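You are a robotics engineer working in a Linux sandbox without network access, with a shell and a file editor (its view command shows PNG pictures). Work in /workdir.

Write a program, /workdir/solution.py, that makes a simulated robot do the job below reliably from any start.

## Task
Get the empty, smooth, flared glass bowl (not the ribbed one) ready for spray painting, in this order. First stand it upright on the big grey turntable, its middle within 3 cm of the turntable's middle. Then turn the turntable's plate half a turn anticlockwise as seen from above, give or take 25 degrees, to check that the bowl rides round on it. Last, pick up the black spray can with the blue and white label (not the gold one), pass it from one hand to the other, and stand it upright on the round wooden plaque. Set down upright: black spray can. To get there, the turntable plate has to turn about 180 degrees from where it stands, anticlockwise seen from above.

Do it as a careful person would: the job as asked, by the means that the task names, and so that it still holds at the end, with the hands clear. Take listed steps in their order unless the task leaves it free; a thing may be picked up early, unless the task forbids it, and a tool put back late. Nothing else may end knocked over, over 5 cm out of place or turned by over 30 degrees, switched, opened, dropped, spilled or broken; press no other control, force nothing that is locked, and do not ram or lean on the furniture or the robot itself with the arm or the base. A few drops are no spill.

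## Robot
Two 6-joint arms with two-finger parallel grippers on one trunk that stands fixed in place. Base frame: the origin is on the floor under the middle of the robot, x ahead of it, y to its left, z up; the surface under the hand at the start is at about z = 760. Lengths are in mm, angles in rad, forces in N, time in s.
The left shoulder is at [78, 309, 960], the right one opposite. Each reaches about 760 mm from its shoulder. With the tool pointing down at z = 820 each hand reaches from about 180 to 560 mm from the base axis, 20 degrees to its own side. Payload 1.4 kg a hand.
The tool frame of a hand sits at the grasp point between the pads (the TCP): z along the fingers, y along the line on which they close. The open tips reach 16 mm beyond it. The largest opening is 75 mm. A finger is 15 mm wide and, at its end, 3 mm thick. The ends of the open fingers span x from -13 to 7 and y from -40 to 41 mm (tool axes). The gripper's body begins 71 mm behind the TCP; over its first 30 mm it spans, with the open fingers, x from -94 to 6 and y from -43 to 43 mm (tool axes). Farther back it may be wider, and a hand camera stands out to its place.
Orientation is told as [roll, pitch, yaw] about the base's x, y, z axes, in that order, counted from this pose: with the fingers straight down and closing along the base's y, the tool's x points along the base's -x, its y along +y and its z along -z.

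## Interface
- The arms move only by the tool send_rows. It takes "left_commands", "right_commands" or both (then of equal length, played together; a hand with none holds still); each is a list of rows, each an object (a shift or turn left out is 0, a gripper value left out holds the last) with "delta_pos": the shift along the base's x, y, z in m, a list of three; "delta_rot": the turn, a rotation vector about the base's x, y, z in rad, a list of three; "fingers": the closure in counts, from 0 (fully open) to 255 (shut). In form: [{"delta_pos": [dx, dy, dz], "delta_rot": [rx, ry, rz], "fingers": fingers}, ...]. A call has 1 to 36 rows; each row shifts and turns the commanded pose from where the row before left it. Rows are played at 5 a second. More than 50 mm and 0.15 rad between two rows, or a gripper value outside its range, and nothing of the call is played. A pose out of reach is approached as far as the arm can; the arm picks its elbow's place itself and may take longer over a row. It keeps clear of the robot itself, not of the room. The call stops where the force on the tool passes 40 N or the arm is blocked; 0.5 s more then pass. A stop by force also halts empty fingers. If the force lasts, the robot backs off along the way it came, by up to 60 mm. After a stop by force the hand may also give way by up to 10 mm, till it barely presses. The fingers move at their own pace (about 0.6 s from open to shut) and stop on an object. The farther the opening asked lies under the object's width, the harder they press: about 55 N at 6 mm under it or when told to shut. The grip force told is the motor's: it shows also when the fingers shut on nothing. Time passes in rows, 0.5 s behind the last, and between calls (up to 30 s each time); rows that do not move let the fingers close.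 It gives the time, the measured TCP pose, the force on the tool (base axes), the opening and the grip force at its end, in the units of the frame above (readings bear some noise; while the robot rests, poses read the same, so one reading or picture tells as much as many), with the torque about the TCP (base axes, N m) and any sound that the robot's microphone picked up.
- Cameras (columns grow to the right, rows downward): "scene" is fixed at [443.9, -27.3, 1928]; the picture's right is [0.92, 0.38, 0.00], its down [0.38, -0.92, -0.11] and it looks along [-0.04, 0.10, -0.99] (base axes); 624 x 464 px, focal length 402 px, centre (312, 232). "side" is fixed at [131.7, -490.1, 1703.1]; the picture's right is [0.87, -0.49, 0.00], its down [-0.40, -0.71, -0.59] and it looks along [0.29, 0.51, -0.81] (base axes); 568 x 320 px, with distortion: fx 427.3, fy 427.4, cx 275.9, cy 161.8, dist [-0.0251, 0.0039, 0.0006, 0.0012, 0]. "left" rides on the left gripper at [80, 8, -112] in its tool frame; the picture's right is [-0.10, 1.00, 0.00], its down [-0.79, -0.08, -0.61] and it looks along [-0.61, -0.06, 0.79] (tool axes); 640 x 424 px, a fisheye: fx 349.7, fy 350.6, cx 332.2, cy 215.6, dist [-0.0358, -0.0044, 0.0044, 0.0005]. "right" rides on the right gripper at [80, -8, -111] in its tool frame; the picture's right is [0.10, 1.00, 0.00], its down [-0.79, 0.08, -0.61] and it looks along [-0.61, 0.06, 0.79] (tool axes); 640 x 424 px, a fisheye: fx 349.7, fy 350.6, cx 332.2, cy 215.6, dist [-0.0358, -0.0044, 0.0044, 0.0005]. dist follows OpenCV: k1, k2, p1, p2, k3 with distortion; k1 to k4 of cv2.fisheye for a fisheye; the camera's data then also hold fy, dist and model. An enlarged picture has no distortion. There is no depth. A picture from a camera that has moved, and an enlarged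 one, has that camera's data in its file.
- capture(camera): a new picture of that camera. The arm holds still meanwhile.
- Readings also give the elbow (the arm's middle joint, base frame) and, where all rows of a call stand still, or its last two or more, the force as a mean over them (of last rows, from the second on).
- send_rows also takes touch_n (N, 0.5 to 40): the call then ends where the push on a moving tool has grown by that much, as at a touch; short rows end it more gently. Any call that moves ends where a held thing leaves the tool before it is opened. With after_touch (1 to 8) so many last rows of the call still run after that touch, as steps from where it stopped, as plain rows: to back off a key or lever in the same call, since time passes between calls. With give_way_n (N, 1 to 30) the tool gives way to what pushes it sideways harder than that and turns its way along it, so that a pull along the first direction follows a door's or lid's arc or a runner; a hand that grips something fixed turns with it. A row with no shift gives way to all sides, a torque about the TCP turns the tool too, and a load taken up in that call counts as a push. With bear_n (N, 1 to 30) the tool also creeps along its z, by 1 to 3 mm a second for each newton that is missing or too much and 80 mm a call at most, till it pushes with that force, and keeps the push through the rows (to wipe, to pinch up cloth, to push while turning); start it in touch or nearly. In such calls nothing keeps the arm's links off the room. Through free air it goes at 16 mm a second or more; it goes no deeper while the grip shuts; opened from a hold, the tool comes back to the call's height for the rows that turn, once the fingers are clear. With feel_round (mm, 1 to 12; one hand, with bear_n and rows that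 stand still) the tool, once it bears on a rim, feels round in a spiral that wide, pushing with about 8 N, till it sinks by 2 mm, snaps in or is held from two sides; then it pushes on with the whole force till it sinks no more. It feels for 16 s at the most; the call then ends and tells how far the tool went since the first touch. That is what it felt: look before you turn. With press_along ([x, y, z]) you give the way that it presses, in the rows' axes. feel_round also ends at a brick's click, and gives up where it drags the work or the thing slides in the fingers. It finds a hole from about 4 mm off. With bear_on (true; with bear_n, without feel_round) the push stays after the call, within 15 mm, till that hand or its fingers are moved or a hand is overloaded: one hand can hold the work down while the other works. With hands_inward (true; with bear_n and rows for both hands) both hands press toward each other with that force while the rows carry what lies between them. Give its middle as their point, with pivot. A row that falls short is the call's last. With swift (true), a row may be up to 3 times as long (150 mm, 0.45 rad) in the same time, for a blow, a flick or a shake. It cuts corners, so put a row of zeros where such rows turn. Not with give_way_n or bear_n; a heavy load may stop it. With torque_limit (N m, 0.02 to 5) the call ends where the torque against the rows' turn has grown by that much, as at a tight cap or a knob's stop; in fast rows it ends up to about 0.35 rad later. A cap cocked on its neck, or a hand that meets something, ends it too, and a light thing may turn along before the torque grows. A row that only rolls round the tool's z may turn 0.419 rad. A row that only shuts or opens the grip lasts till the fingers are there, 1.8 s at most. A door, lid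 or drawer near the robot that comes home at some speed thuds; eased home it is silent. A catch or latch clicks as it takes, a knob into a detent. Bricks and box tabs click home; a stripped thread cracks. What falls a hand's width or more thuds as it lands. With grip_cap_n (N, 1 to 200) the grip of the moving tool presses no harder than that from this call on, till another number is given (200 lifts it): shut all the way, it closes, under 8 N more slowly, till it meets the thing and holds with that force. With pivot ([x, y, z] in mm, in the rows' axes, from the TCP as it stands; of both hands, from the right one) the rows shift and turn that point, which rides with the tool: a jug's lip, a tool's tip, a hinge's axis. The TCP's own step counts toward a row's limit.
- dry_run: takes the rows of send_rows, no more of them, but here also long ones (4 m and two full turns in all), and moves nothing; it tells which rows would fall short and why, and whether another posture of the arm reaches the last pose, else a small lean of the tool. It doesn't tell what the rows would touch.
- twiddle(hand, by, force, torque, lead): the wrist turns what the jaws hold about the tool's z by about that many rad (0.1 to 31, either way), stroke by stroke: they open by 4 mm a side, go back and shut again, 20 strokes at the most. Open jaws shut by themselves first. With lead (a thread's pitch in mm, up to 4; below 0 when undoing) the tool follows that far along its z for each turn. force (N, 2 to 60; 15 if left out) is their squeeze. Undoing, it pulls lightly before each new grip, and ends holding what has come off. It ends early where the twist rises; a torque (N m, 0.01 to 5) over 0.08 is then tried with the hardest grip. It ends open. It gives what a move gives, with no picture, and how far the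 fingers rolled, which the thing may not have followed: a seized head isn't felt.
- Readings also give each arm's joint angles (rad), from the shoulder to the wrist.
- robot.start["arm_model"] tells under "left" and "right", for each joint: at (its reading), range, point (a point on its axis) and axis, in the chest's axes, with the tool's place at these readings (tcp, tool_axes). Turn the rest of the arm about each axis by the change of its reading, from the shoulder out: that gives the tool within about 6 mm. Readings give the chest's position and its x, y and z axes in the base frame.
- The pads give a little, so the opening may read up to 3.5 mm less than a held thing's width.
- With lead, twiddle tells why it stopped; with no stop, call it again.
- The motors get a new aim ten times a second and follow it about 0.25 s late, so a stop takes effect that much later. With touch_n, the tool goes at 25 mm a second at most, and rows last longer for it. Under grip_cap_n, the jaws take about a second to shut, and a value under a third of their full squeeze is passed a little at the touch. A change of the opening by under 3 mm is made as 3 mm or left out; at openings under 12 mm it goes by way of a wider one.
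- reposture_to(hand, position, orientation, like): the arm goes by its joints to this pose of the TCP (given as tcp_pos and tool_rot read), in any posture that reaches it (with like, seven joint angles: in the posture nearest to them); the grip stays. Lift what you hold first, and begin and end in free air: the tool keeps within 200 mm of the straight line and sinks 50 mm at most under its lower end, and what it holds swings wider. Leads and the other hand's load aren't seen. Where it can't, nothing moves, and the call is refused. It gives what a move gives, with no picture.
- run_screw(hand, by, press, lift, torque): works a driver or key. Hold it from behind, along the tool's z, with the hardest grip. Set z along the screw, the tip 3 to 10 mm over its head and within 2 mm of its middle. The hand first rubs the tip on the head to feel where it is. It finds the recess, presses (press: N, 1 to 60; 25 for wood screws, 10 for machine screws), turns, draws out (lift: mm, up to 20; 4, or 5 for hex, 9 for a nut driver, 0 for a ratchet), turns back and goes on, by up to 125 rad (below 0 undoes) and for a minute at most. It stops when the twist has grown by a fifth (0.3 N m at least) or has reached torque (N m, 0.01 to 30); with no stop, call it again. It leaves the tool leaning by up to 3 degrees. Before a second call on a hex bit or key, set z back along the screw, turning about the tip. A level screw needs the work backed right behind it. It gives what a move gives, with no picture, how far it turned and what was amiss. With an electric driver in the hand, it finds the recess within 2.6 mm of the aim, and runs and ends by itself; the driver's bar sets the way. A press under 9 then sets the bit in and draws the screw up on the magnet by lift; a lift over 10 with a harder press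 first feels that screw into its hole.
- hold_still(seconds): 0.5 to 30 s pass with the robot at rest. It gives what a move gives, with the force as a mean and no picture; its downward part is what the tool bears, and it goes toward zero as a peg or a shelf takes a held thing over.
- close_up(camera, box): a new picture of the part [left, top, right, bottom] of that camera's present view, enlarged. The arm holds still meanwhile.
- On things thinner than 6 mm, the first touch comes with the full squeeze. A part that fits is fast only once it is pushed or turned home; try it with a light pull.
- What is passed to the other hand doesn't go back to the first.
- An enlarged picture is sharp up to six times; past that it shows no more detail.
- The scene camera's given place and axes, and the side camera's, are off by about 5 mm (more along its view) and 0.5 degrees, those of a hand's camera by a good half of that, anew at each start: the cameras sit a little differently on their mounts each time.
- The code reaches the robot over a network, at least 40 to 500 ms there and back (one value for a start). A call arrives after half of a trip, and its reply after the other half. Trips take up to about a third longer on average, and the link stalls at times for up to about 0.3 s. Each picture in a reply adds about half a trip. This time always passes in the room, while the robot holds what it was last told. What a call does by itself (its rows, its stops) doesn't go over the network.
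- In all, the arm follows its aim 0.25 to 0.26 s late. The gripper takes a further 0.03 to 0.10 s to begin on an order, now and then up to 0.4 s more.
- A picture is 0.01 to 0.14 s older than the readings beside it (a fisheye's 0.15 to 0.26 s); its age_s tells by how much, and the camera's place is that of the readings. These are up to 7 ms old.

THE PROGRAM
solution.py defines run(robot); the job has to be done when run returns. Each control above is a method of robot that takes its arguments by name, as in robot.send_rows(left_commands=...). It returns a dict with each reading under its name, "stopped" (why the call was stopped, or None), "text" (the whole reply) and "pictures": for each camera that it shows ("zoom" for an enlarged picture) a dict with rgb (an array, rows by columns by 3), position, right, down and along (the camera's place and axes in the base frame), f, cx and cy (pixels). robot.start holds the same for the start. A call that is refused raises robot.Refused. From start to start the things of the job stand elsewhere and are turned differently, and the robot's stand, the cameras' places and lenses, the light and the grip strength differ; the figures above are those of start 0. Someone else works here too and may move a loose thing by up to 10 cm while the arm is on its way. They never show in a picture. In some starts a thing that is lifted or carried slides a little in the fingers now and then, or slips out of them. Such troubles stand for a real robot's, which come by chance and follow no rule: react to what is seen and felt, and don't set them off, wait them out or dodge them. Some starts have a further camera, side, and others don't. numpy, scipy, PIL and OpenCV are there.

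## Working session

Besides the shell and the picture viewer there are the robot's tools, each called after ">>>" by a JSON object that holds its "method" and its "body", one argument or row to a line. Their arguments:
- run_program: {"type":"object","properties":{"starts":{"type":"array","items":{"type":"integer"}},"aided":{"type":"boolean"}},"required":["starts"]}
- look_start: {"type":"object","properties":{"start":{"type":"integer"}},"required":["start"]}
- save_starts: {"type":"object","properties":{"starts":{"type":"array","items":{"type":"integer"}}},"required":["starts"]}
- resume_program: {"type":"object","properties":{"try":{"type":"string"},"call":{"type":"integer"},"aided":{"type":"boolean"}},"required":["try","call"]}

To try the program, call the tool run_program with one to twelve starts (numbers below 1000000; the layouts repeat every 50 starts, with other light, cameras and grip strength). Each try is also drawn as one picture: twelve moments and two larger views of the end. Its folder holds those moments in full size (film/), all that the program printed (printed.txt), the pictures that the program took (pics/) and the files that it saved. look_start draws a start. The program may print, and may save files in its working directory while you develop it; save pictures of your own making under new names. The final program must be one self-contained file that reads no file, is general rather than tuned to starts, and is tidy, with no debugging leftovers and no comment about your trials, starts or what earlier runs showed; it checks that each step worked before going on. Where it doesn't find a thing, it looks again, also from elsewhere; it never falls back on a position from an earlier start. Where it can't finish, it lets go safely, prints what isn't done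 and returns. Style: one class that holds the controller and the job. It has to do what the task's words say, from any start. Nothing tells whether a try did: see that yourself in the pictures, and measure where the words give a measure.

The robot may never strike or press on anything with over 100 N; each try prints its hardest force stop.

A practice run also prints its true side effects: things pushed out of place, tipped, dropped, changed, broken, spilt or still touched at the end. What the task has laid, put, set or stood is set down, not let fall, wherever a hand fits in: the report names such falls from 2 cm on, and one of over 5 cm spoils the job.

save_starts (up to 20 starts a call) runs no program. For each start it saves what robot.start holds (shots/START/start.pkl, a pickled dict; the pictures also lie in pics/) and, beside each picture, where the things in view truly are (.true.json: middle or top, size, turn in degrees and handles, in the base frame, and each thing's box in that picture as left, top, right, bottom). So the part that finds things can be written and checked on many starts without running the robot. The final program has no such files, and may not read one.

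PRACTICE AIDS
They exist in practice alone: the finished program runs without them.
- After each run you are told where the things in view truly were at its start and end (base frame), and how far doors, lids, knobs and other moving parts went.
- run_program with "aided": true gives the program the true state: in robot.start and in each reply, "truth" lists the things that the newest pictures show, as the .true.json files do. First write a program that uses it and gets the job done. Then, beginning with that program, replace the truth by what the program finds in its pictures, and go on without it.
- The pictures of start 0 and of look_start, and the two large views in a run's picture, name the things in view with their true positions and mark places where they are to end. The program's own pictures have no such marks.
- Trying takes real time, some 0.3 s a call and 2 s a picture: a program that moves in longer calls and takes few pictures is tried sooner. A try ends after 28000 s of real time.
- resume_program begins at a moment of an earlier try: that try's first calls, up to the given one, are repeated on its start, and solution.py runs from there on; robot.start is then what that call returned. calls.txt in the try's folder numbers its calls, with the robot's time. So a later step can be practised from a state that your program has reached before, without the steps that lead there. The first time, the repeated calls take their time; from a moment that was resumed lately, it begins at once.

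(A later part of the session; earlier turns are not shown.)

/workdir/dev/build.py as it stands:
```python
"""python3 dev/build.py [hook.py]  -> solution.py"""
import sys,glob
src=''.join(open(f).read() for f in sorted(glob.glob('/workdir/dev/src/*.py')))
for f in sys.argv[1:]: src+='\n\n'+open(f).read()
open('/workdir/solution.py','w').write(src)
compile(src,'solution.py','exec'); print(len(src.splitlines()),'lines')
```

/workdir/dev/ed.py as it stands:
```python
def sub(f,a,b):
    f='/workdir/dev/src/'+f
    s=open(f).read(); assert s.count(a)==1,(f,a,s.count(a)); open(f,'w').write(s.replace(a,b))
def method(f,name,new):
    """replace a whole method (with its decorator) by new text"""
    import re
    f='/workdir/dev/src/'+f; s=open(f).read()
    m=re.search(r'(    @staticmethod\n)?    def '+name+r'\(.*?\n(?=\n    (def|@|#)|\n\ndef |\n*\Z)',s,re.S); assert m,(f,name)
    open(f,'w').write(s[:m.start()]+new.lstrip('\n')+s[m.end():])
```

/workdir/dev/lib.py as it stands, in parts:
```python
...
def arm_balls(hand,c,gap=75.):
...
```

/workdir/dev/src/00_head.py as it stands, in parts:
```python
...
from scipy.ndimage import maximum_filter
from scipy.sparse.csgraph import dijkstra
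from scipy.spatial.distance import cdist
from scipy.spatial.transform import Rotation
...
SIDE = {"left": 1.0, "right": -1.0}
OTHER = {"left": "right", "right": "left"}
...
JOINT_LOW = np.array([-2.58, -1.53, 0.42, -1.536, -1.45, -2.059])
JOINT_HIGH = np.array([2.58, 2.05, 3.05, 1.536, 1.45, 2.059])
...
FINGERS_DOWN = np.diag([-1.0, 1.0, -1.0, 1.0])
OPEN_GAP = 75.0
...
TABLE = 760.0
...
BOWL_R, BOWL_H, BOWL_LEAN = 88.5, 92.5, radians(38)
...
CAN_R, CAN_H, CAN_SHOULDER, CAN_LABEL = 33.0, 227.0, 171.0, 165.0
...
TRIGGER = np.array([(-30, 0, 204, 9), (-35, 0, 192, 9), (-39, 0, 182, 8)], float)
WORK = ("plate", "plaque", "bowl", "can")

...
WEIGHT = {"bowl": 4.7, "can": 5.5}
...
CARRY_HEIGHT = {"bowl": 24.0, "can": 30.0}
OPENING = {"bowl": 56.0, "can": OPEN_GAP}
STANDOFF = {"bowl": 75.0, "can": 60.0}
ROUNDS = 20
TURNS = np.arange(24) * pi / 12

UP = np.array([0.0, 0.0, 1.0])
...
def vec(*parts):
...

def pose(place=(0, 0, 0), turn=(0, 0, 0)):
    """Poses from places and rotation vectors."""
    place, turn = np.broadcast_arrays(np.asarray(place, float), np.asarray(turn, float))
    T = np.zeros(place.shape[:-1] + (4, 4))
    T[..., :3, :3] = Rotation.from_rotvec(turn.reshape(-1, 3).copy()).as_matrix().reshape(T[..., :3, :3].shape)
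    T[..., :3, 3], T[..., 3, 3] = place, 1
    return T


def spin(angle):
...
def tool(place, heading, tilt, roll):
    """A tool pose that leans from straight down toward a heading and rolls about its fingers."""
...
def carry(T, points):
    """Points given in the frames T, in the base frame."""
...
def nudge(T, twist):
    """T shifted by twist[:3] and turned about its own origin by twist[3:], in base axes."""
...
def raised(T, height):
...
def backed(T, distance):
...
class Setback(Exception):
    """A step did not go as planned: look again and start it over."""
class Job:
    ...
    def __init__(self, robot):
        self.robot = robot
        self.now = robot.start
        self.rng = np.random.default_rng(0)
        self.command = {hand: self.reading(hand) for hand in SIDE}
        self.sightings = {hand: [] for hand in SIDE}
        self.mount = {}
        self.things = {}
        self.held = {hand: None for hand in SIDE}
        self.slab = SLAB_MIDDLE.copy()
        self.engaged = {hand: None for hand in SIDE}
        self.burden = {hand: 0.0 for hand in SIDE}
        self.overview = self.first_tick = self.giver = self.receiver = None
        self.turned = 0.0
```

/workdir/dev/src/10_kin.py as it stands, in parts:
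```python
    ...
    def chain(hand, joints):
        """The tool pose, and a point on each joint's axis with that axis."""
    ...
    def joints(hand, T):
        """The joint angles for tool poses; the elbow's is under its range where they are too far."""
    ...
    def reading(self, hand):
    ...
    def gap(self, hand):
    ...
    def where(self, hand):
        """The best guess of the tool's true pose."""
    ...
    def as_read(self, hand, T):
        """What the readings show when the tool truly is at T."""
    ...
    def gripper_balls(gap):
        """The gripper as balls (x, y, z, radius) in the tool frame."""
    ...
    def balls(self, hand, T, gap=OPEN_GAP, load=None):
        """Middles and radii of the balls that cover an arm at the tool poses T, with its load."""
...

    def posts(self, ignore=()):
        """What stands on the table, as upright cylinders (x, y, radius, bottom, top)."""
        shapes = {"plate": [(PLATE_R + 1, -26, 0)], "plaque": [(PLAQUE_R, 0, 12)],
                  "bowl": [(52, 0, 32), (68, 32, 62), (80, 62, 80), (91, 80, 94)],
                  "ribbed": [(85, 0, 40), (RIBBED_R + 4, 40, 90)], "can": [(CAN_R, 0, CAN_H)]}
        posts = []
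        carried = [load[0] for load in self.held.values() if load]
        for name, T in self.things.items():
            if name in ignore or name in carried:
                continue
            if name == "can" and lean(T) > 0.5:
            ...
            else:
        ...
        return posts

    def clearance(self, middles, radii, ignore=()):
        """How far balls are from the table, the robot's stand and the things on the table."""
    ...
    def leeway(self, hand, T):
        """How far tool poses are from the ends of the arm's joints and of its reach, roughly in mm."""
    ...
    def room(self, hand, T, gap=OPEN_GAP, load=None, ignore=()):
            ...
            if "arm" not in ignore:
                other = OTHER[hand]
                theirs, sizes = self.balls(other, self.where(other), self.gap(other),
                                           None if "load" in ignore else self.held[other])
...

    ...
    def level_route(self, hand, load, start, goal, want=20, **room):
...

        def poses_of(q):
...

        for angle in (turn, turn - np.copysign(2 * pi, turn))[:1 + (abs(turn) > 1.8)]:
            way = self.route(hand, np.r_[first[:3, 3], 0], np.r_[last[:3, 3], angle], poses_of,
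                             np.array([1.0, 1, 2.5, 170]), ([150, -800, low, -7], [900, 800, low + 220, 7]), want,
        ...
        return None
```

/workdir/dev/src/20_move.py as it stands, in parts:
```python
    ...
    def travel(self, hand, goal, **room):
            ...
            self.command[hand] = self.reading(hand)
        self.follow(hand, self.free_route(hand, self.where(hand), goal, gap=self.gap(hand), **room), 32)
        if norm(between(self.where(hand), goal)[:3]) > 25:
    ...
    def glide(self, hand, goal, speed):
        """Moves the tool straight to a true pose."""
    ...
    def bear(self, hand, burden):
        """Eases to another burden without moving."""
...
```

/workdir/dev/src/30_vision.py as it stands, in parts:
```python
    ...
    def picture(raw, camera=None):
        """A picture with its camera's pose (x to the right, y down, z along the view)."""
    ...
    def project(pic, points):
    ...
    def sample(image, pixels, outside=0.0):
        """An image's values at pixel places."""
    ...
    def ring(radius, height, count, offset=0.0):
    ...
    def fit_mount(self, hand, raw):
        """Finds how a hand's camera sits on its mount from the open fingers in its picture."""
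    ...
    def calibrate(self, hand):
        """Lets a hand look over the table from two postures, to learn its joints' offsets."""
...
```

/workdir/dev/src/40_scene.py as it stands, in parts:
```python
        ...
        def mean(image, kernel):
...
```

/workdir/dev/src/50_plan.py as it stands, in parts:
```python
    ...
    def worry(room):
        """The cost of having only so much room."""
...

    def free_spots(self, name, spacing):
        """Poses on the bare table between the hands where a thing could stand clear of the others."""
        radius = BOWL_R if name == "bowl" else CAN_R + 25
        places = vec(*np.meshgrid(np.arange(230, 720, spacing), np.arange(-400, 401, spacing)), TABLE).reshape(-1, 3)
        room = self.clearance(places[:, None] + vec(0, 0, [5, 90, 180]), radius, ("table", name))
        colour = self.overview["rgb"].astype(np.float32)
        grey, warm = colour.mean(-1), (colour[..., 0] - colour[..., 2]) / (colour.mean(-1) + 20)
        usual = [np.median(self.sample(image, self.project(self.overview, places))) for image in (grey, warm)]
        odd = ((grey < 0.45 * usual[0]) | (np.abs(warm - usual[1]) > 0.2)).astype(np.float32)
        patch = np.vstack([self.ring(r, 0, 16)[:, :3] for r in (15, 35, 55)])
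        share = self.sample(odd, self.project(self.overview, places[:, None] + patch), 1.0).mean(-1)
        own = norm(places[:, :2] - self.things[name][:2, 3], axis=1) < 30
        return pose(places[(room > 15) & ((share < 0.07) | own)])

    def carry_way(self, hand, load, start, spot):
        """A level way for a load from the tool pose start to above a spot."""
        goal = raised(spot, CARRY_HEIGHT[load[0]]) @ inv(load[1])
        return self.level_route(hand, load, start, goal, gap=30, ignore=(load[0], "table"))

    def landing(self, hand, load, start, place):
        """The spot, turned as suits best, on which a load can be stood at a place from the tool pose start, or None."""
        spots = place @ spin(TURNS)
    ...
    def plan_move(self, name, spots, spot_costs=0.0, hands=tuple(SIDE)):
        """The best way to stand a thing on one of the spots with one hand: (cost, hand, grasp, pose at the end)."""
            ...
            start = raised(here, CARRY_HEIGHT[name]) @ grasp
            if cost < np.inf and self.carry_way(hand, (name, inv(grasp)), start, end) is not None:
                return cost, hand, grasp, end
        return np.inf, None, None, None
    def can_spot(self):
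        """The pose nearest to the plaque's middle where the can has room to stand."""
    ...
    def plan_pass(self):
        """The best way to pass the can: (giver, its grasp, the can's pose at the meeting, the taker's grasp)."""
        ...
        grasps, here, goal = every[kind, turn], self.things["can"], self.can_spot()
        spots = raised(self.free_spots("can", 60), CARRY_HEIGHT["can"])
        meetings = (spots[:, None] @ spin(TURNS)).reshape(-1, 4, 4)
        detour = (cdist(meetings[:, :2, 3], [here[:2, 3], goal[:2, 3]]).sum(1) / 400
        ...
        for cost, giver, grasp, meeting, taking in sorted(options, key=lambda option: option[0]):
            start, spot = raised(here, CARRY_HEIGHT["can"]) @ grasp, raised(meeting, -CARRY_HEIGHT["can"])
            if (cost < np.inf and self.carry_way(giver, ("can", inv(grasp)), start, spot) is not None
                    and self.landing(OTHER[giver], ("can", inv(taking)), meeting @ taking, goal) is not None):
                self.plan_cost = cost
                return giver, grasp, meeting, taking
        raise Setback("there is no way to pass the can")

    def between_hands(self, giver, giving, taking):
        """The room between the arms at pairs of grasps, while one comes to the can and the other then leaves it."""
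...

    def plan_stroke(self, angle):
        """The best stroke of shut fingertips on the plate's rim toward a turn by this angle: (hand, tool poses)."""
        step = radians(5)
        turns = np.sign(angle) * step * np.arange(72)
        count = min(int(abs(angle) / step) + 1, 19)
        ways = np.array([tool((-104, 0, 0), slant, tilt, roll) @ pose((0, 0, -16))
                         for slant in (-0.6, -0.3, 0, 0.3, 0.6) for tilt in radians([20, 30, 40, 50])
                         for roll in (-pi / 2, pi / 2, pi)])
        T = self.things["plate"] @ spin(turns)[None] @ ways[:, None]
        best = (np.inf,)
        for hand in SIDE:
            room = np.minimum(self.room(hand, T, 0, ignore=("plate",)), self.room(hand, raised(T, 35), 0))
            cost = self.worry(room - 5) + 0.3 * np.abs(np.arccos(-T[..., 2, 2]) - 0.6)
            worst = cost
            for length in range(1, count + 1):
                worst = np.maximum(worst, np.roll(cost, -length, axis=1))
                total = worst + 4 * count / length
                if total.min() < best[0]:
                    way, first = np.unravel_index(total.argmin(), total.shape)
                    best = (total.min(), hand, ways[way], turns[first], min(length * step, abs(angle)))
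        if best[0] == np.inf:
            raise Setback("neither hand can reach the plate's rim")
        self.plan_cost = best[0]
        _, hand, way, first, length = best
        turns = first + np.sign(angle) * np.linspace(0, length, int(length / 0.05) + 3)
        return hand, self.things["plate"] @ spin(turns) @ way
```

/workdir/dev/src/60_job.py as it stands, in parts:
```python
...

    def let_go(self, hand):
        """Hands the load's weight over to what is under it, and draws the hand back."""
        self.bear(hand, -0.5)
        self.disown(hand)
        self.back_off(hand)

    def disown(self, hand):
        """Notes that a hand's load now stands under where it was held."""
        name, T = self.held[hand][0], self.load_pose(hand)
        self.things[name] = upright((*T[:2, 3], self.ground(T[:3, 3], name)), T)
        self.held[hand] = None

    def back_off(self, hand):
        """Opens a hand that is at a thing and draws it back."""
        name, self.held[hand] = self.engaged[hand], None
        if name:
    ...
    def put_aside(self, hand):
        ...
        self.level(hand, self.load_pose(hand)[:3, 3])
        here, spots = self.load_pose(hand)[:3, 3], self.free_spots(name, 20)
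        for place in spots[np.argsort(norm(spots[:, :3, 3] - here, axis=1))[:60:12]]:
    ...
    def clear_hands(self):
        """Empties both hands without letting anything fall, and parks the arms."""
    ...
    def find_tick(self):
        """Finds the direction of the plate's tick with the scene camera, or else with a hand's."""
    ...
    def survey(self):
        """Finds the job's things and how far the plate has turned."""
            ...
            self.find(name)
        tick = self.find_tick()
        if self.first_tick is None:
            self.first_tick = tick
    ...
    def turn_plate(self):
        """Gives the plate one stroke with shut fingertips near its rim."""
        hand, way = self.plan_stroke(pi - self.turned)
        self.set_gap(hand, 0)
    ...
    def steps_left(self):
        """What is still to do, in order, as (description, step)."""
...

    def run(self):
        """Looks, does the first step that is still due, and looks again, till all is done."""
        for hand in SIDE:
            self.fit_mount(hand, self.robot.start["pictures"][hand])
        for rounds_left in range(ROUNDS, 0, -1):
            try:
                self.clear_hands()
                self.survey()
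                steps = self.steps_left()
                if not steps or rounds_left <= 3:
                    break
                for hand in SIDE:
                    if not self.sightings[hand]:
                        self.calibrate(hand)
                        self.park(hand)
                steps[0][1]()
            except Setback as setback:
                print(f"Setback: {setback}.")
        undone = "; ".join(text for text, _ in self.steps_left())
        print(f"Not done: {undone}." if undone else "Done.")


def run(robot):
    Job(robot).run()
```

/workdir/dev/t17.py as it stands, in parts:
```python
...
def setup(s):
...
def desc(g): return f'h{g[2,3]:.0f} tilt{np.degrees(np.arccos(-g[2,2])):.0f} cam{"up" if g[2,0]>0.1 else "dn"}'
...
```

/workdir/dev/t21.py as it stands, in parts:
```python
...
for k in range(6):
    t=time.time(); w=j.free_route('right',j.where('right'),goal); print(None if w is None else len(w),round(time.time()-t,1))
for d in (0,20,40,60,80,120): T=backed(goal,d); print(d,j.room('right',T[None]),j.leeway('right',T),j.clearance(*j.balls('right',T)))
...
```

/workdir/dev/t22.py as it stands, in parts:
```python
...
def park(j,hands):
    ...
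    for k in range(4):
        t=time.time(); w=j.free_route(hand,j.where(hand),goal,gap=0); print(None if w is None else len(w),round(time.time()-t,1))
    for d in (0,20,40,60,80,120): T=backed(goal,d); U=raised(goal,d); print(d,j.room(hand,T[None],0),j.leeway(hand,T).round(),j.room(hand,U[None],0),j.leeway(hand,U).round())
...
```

```bash
cd /workdir/dev; cp -r src src_015; cat > e1.py <<'E'
from ed import *
method('10_kin.py','room','''
    def room(self, hand, T, gap=OPEN_GAP, load=None, ignore=(), other=None):
        """The room (mm) that tool poses leave to obstacles, the joints' ends and the other arm's balls."""
        flat = T.reshape(-1, 4, 4)
        room = np.full(len(flat), -50.0)
        solved = norm(self.chain(hand, self.joints(hand, flat))[0] - flat, axis=(1, 2)) < 25
        within = np.flatnonzero(solved & (self.leeway(hand, flat) > -30))
        theirs, sizes = other or self.arm_balls(OTHER[hand])
        for near in np.array_split(within, len(within) // 1000 + 1)[:len(within)]:
            middles, radii = self.balls(hand, flat[near], gap, load)
            camera = len(self.gripper_balls(gap)) - 1
            own = norm(middles[:, -7:] - middles[:, camera, None], axis=-1) - radii[-7:] - radii[camera]
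            rooms = [self.leeway(hand, self.as_read(hand, flat[near])), self.clearance(middles, radii, ignore),
                     own.min(-1)]
            if "arm" not in ignore:
                apart = (cdist(middles.reshape(-1, 3), theirs) - sizes).min(-1).reshape(len(middles), -1)
                rooms.append((apart - radii).min(-1))
            room[near] = np.min(rooms, 0)
        return room.reshape(T.shape[:-2])
''')
sub('10_kin.py','''    def posts(self, ignore=()):''','''    def arm_balls(self, hand):
        """The balls that cover an arm and its load where they are now."""
        return self.balls(hand, self.where(hand), self.gap(hand), self.held[hand])

    def posts(self, ignore=()):''')
method('10_kin.py','route','''
    def route(self, hand, ends, poses_of, scale, bounds, want, **room):
        """Tool poses along a clear way between two parameter vectors, or None."""
        ends, bounds = np.array(ends) * scale, np.array(bounds) * scale
        at_ends = self.room(hand, poses_of(ends / scale), **room)
        for share, rounds in ((1, 30), (0.6, 90)):
            def clear(points):
                away = norm(points[..., None, :] - ends, axis=-1)
                need = np.minimum((at_ends - 3 + 0.2 * share * away).min(-1), share * want)
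                return self.room(hand, poses_of(points / scale), **room) >= need

            way = ends if clear(spaced(*ends)).all() else self.grow_way(ends, bounds, clear, rounds)
            if way is not None:
                return poses_of(self.shortened(self.shortened(way[::-1], clear)[::-1], clear) / scale)
        return None

    def grow_way(self, ends, bounds, clear, rounds):
        """Grows a tree of clear steps from each end till they meet. Returns the points on the way, or None."""
        trees = [[end[None]] for end in ends]
        for turn in range(rounds):
            ours, theirs = trees[turn % 2], trees[1 - turn % 2]
            tips, far = (np.array([branch[-1] for branch in tree]) for tree in (ours, theirs))
            sought = np.r_[self.rng.choice(np.argsort(cdist(far, tips).min(1))[:8], 2), self.rng.choice(len(far), 3)]
            scatter = self.rng.normal(size=(15, len(ends[0]))) * self.rng.choice([25, 70, 200], (15, 1))
            aims = np.vstack([far[sought], np.clip(self.rng.choice(tips, 15) + scatter, *bounds)])
            nearest = cdist(aims, tips).argmin(1)
            legs = aims - tips[nearest]
            shares = np.minimum(STEP * np.arange(1, 13) / (norm(legs, axis=1, keepdims=True) + 1e-6), 1)
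            points = tips[nearest, None] + shares[..., None] * legs[:, None]
            for i, count in enumerate(clear(points).cumprod(1).sum(1)):
                if count:
                    ours.append(np.vstack([ours[nearest[i]], points[i, :min(count, (shares[i] < 1).sum() + 1)]]))
                    if i < len(sought) and shares[i, count - 1] == 1:
                        return np.vstack([ours[-1], theirs[sought[i]][::-1]])[::1 - 2 * (turn % 2)]
        return None

    @staticmethod
    def shortened(way, clear):
        """A way with its detours cut by clear straight legs."""
        legs, i = [way[:1]], 0
        while i < len(way) - 1:
            for j in np.unique(np.linspace(i + 1, len(way) - 1, 10).astype(int))[::-1]:
                if j == i + 1 or clear(spaced(way[i], way[j])).all():
                    legs.append(spaced(way[i], way[j])[1:])
                    i = j
                    break
        return np.vstack(legs)
''')
method('10_kin.py','free_route','''
    def free_route(self, hand, goal, want=28, **room):
        """A way for an empty hand from where it is to a tool pose, laid out in the joints' space."""
        ends = [self.joints(hand, T) for T in (self.where(hand), goal)]
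        return self.route(hand, ends, lambda joints: self.chain(hand, joints)[0],
                          np.array([450.0, 450, 350, 220, 200, 110]), (JOINT_LOW, JOINT_HIGH), want, **room)
''')
sub('10_kin.py','self.route(hand, np.r_[first[:3, 3], 0], np.r_[last[:3, 3], angle], poses_of,','self.route(hand, (np.r_[first[:3, 3], 0], np.r_[last[:3, 3], angle]), poses_of,')
sub('20_move.py','self.free_route(hand, self.where(hand), goal, gap','self.free_route(hand, goal, gap')
sub('00_head.py','from scipy.sparse.csgraph import dijkstra\n','from scipy.spatial import Delaunay\n')
sub('00_head.py','ROUNDS = 20\n','ROUNDS = 20\nSTEP = 14.0\n')
sub('00_head.py','def pose(place','''def spaced(a, b):
    """Points from a to b, at most a step apart."""
    return np.linspace(a, b, int(norm(b - a) / STEP) + 2)


def pose(place''')
sub('30_vision.py','''        other = OTHER[hand]
        for middle, radius in zip(*self.balls(other, self.where(other), self.gap(other))):''','''        for middle, radius in zip(*self.arm_balls(OTHER[hand])):''')
E
python3 e1.py; grep -n '"load"' src/*.py; sed -i "s/j.free_route(hand,j.where(hand),goal/j.free_route(hand,goal/" t22.py; sed -i "s/j.free_route('right',j.where('right'),goal/j.free_route('right',goal/" t21.py; python3 t21.py | head -9; python3 t22.py | grep -v '^[0-9]* \['; python3 t23.py | tail -3
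```

```text
[ 1.3  0.9  1.4  0.8 -1.2 -1.7] [-1.3 -0.4  1.6  1.2 -0.  -0. ] [17.2] 46.54917706394785 [38.5]
[ 1.26  0.86  1.39  0.76 -1.22 -1.71]
110 1.6
109 1.5
109 2.0
107 2.0
112 1.5
111 1.3
0 [17.2] 46.54917706394785 52.19645933637972
right 6.303824637720461 [ 470.75 -104.43  831.28] [ 0.71  1.18  0.82  1.3  -0.86  0.21] [25.11] 19.375983889450303
90 0.3
96 0.7
99 0.2
92 0.5
right 5.450750422423626 [516.76 -77.56 834.86] [ 0.69  1.09  0.93  1.15 -0.52 -1.52] [24.95] 28.22232744855529
93 0.3
90 0.4
94 0.3
89 0.2
[-1.05  0.11  1.59  1.28  0.39 -1.45] [52.15] 52.149830602692845 54.88415882453363
0.021087169647216797
11 [ 1.15  0.48  2.3  -0.23 -1.23 -2.18] False 2.4266469478607178
[0.75 1.02 1.12 1.11 1.29 1.44] [24.32]
```

```bash
cd /workdir/dev; cat > e2.py <<'E'
from ed import *
method('50_plan.py','free_spots','''
    def free_spots(self, name, spacing):
        """Poses on the bare table where a thing could stand, between places that are known to bear things."""
        radius = BOWL_R if name == "bowl" else CAN_R + 20
        places = vec(*np.meshgrid(np.arange(210, 720, spacing), np.arange(-500, 501, spacing)), TABLE).reshape(-1, 3)
        places = np.vstack([places, vec(*self.things[name][:2, 3], TABLE)])
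        places = places[Delaunay(self.footing).find_simplex(places[:, :2]) >= 0]
        room = self.clearance(places[:, None] + vec(0, 0, [5, 90, 180]), radius, ("table", name))
        colour = self.overview["rgb"].astype(np.float32)
        grey, warm = colour.mean(-1), (colour[..., 0] - colour[..., 2]) / (colour.mean(-1) + 20)
        usual = [np.median(self.sample(image, self.project(self.overview, places))) for image in (grey, warm)]
        odd = ((grey < 0.45 * usual[0]) | (np.abs(warm - usual[1]) > 0.15)).astype(np.float32)
        patch = np.vstack([self.ring(r, 0, 16)[:, :3] for r in (15, 30, 45)])
        share = self.sample(odd, self.project(self.overview, places[:, None] + patch), 1.0).mean(-1)
        own = norm(places[:, :2] - self.things[name][:2, 3], axis=1) < 30
        return pose(places[(room > 10) & ((share < 0.07) | own)])

    def reaches(self, hand, name, T, **room):
        """Whether an empty hand has a way to where it begins to close in on the grasp pose T."""
        return self.free_route(hand, backed(T, STANDOFF[name]), gap=OPENING[name], **room) is not None
''')
sub('50_plan.py','''            if cost < np.inf and self.carry_way(hand, (name, inv(grasp)), start, end) is not None:
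''','''            if (cost < np.inf and self.carry_way(hand, (name, inv(grasp)), start, end) is not None
                    and self.reaches(hand, name, here @ grasp)):
''')
sub('50_plan.py','''        spots = raised(self.free_spots("can", 60), CARRY_HEIGHT["can"])
''','''        spots = raised(np.vstack([self.free_spots("can", 45), goal[None]]), CARRY_HEIGHT["can"])
''')
sub('50_plan.py','''            start, spot = raised(here, CARRY_HEIGHT["can"]) @ grasp, raised(meeting, -CARRY_HEIGHT["can"])
            if (cost < np.inf and self.carry_way(giver, ("can", inv(grasp)), start, spot) is not None
                    and self.landing(OTHER[giver], ("can", inv(taking)), meeting @ taking, goal) is not None):
''','''            start, spot = raised(here, CARRY_HEIGHT["can"]) @ grasp, raised(meeting, -CARRY_HEIGHT["can"])
            load, taker = ("can", inv(grasp)), OTHER[giver]
            holding = self.balls(giver, meeting @ grasp, OPEN_GAP, load)
            if (cost < np.inf and self.carry_way(giver, load, start, spot) is not None
                    and self.landing(taker, ("can", inv(taking)), meeting @ taking, goal) is not None
                    and self.reaches(giver, "can", here @ grasp)
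                    and self.reaches(taker, "can", meeting @ taking, other=holding, ignore=("can",))):
''')
method('50_plan.py','plan_stroke','''
    def plan_stroke(self, angle):
        """The best stroke of shut fingertips on the plate's rim toward a turn by this angle: (hand, tool poses)."""
        step = radians(5)
        turns = np.sign(angle) * step * np.arange(72)
        count = min(int(abs(angle) / step) + 1, 19)
        ways = np.array([tool((-104, 0, 0), slant, tilt, roll) @ pose((0, 0, -16))
                         for slant in (-0.6, -0.3, 0, 0.3, 0.6) for tilt in radians([20, 30, 40, 50])
                         for roll in (-pi / 2, pi / 2, pi)])
        T = self.things["plate"] @ spin(turns)[None] @ ways[:, None]
        options = []
        for hand in SIDE:
            room = np.minimum(self.room(hand, T, 0, ignore=("plate",)), self.room(hand, raised(T, 35), 0))
            worst = cost = self.worry(room - 5) + 0.3 * np.abs(np.arccos(-T[..., 2, 2]) - 0.6)
            for length in range(1, count + 1):
                worst = np.maximum(worst, np.roll(cost, -length, axis=1))
                way, first = np.unravel_index(worst.argmin(), worst.shape)
                options.append((worst.min() + 4 * count / length, hand, ways[way], turns[first], length * step))
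        for cost, hand, way, first, length in sorted(options, key=lambda option: option[0]):
            turns = first + np.sign(angle) * np.linspace(0, min(length, abs(angle)), int(length / 0.05) + 3)
            stroke = self.things["plate"] @ spin(turns) @ way
            if cost < np.inf and self.free_route(hand, raised(stroke[0], 35), gap=0) is not None:
                self.plan_cost = cost
                return hand, stroke
        raise Setback("neither hand can reach the plate's rim")
''')
sub('00_head.py','''        self.things = {}
''','''        self.things = {}
        self.footing = np.zeros((0, 2))
''')
sub('00_head.py','''WORK = (''','''FOOT_R = {"plate": 100.0, "plaque": 40.0, "bowl": 40.0, "ribbed": 50.0, "can": 15.0}
WORK = (''')
sub('60_job.py','''        tick = self.find_tick()
        if self.first_tick is None:''','''        feet = [carry(T, self.ring(FOOT_R[name], 0, 12)[:, :3])[:, :2] for name, T in self.things.items()]
        self.footing = np.vstack([self.footing, *feet])
        tick = self.find_tick()
        if self.first_tick is None:''')
method('60_job.py','let_go','''
    def let_go(self, hand):
        """Hands the load's weight over to what is under it, and draws the hand back. A load that sinks is kept."""
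        name, start = self.held[hand][0], self.where(hand)
        for _ in range(2):
            before = self.reading(hand)
            self.bear(hand, -0.5)
            sunk = before[2, 3] - self.reading(hand)[2, 3]
            if sunk < 10:
                self.disown(hand)
                return self.back_off(hand)
            self.burden[hand] = WEIGHT[name] * min(sunk / 24, 1)
        self.glide(hand, raised(start, 12), 5)
        raise Setback(f"nothing bears the {name} here")
''')
method('60_job.py','run','''
    def run(self):
        """Looks, does the first step that is still due, and looks again, till all is done."""
        for hand in SIDE:
            self.fit_mount(hand, self.robot.start["pictures"][hand])
        setbacks = []
        for rounds_left in range(ROUNDS, 0, -1):
            try:
                self.clear_hands()
                if len(setbacks) > 3 and len(set(setbacks[-4:])) == 1:
                    break
                self.survey()
                steps = self.steps_left()
                if not steps or rounds_left <= 3:
                    break
                for hand in SIDE:
                    if not self.sightings[hand]:
                        self.calibrate(hand)
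                        self.park(hand)
                steps[0][1]()
                setbacks.clear()
            except Setback as setback:
                setbacks.append(str(setback))
                print(f"Setback: {setback}.")
        undone = "; ".join(text for text, _ in self.steps_left())
        print(f"Not done: {undone}." if undone else "Done.")
''')
E
python3 e2.py; cat > t24.py <<'E'
from t17 import *
import copy
def setpose(j,h,P):
    j.now=dict(j.now); j.now[h+'_tcp_pos']=P[:3,3]; j.now[h+'_tool_rot']=Rotation.from_matrix((P@FINGERS_DOWN)[:3,:3]).as_euler('xyz')
rng=np.random.default_rng(1)
for s in map(int,sys.argv[1:]):
    j=setup(s); j.overview=j.picture(j.robot.start['pictures']['scene']); j.overview['rgb']=np.full_like(j.overview['rgb'],200)
    j.footing=np.vstack([carry(T, j.ring(FOOT_R[name], 0, 12)[:, :3])[:, :2] for name, T in j.things.items()])
    t0=time.time(); c,h,g,e=j.plan_move('bowl',j.things['plate'][None]); out=f'{s:2d} bowl {c:.1f} {h} {len(j.free_spots("bowl",30))}'
    j.things['bowl']=j.things['plate'].copy(); t0=time.time()
    try:
        h,a,m,b=j.plan_pass(); out+=f' | n{len(j.free_spots("can",45))} {h} {j.plan_cost:.1f} {desc(a)} -> {desc(b)} at {m[:3,3]} {time.time()-t0:.1f}s'
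        t=OTHER[h]; ok=0
        for k in range(4):
            seat=inv(b)@pose(rng.normal(size=3)*[3,3,4],rng.normal(size=3)*[0.025,0.025,0.03])
            ok+=j.landing(t,('can',seat),nudge(m,np.r_[rng.normal(size=3)*4,0,0,rng.normal()*0.04])@inv(seat),j.can_spot()) is not None
        out+=f' land {ok}/4'
    except Setback as e: out+=' | '+str(e)
    print(out,flush=True)
E
export OMP_NUM_THREADS=1 OPENBLAS_NUM_THREADS=1; (timeout 560 python3 t24.py $(seq 0 2 39) > ../tmp/a.txt 2>&1 &) ; timeout 560 python3 t24.py $(seq 1 2 39) > ../tmp/b.txt 2>&1; sleep 5; sort -n ../tmp/a.txt ../tmp/b.txt
```

```text
 0 bowl 0.6 right 78 | n60 left 3.5 h218 tilt30 camdn -> h125 tilt70 camup at [345.  85. 790.] 3.3s land 4/4
 1 bowl 0.4 right 49 | n47 left 4.9 h125 tilt70 camup -> h217 tilt40 camdn at [435.  -5. 790.] 2.7s land 4/4
 2 bowl 0.2 right 17 | n22 left 4.9 h125 tilt70 camup -> h216 tilt60 camdn at [395.  69. 802.] 1.5s land 4/4
 3 bowl 0.2 right 25 | n36 left 2.8 h217 tilt50 camdn -> h125 tilt70 camup at [ 295. -181.  802.] 2.2s land 4/4
 4 bowl 0.2 right 59 | n53 right 5.4 h218 tilt30 camdn -> h125 tilt90 camdn at [300. -95. 790.] 2.8s land 4/4
 5 bowl 0.6 right 47 | n44 left 6.5 h217 tilt40 camdn -> h145 tilt70 camup at [343. -47. 802.] 2.3s land 4/4
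 6 bowl inf None 36 | n44 right 3.1 h216 tilt60 camdn -> h145 tilt70 camup at [399.  -9. 802.] 2.5s land 4/4
 7 bowl 0.1 right 53 | n42 left 3.2 h218 tilt30 camdn -> h125 tilt70 camup at [255. 130. 790.] 2.4s land 4/4
 8 bowl 0.1 right 53 | n45 left 6.2 h125 tilt70 camup -> h216 tilt60 camdn at [480.  85. 790.] 2.5s land 4/4
 9 bowl 0.1 right 25 | n30 left 6.9 h216 tilt70 camdn -> h145 tilt70 camup at [480.  40. 790.] 1.9s land 4/4
10 bowl 1.4 right 17 | n31 right 3.9 h216 tilt70 camdn -> h125 tilt70 camup at [ 373. -123.  802.] 2.1s land 4/4
11 bowl 0.1 right 25 | n37 right 4.1 h216 tilt60 camdn -> h125 tilt70 camup at [345. 130. 790.] 2.3s land 4/4
12 bowl 0.6 right 26 | n33 right 4.1 h221 tilt40 camup -> h125 tilt70 camup at [345. -95. 790.] 1.9s land 4/4
13 bowl 1.1 right 10 | n27 left 7.5 h216 tilt60 camdn -> h125 tilt90 camdn at [472. 188. 802.] 1.7s land 4/4
14 bowl 0.1 right 48 | n53 right 3.2 h217 tilt40 camdn -> h145 tilt70 camup at [ 266. -158.  802.] 3.0s land 4/4
15 bowl 0.1 right 49 | n40 left 3.7 h218 tilt30 camdn -> h125 tilt70 camup at [345.  85. 790.] 2.3s land 4/4
16 bowl 4.6 right 51 | n48 left 3.3 h217 tilt50 camdn -> h125 tilt70 camup at [480.  40. 790.] 2.6s land 4/4
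17 bowl 0.1 right 29 | n35 left 3.2 h217 tilt40 camdn -> h145 tilt70 camup at [414. -39. 802.] 2.1s land 4/4
18 bowl 0.2 right 31 | n36 left 4.0 h217 tilt40 camdn -> h125 tilt70 camup at [382.  77. 790.] 2.2s land 4/4
19 bowl 0.1 right 61 | n47 left 4.8 h216 tilt70 camdn -> h125 tilt70 camup at [480.  40. 790.] 2.9s land 4/4
20 bowl 0.1 right 72 | n56 left 3.7 h217 tilt40 camdn -> h125 tilt70 camup at [390.  85. 790.] 3.0s land 4/4
21 bowl 0.6 right 23 | n30 left 9.2 h216 tilt70 camdn -> h145 tilt70 camup at [324.  53. 802.] 1.9s land 3/4
22 bowl 0.1 right 23 | n29 left 5.2 h125 tilt70 camup -> h217 tilt50 camdn at [480.  -5. 790.] 1.7s land 4/4
23 bowl 0.2 right 27 | n35 left 3.5 h217 tilt50 camdn -> h125 tilt70 camup at [ 397. -105.  802.] 2.0s land 4/4
24 bowl 0.5 right 31 | n37 right 4.2 h216 tilt70 camdn -> h125 tilt70 camup at [390. 220. 790.] 2.1s land 4/4
25 bowl inf None 22 | n32 left 4.0 h216 tilt60 camdn -> h125 tilt70 camup at [435. -95. 790.] 2.1s land 4/4
26 bowl 0.7 right 47 | n48 left 2.9 h218 tilt30 camdn -> h125 tilt70 camup at [337.  94. 790.] 2.6s land 4/4
27 bowl 0.1 right 56 | n46 left 5.4 h125 tilt70 camup -> h216 tilt60 camdn at [390.  85. 790.] 2.4s land 4/4
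28 bowl 0.9 right 62 | n58 left 3.9 h217 tilt40 camdn -> h125 tilt70 camup at [300.  85. 790.] 3.2s land 4/4
29 bowl 0.2 right 29 | n33 right 3.1 h216 tilt60 camdn -> h125 tilt70 camup at [345. 130. 790.] 2.0s land 4/4
30 bowl 0.1 right 39 | n41 left 7.2 h218 tilt30 camdn -> h105 tilt70 camup at [390.  85. 790.] 8.3s land 4/4
31 bowl 0.1 right 51 | n46 left 5.1 h125 tilt70 camup -> h217 tilt40 camdn at [435.  -5. 790.] 2.7s land 4/4
32 bowl 0.1 right 56 | n49 left 4.3 h218 tilt30 camdn -> h125 tilt70 camup at [300.  85. 790.] 2.7s land 4/4
33 bowl 0.9 left 45 | n44 left 4.7 h216 tilt60 camdn -> h125 tilt70 camup at [345.  -5. 802.] 2.5s land 4/4
34 bowl 0.1 right 42 | n41 left 4.7 h125 tilt70 camup -> h218 tilt30 camdn at [ 355. -108.  802.] 2.3s land 4/4
35 bowl inf None 53 | n43 left 7.3 h218 tilt20 camdn -> h125 tilt90 camdn at [435. 220. 790.] 2.8s land 4/4
37 bowl 0.9 left 41 | n42 left 5.3 h125 tilt70 camup -> h216 tilt60 camdn at [435.  -5. 790.] 2.4s land 4/4
39 bowl 0.7 right 39 | n40 left 9.7 h125 tilt90 camdn -> h218 tilt30 camdn at [386. -21. 802.] 2.2s land 4/4
```

```bash
cd /workdir; cat tmp/a.txt | tail -2; python3 dev/build.py dev/hook.py
```

```text
36 bowl 0.3 right 27 | n32 left 7.8 h218 tilt30 camdn -> h125 tilt90 camdn at [408.  33. 802.] 2.5s land 4/4
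38 bowl 0.1 right 38 | n30 left 9.0 h216 tilt80 camdn -> h145 tilt70 camup at [376. -13. 802.] 1.5s land 4/4
1518 lines
```

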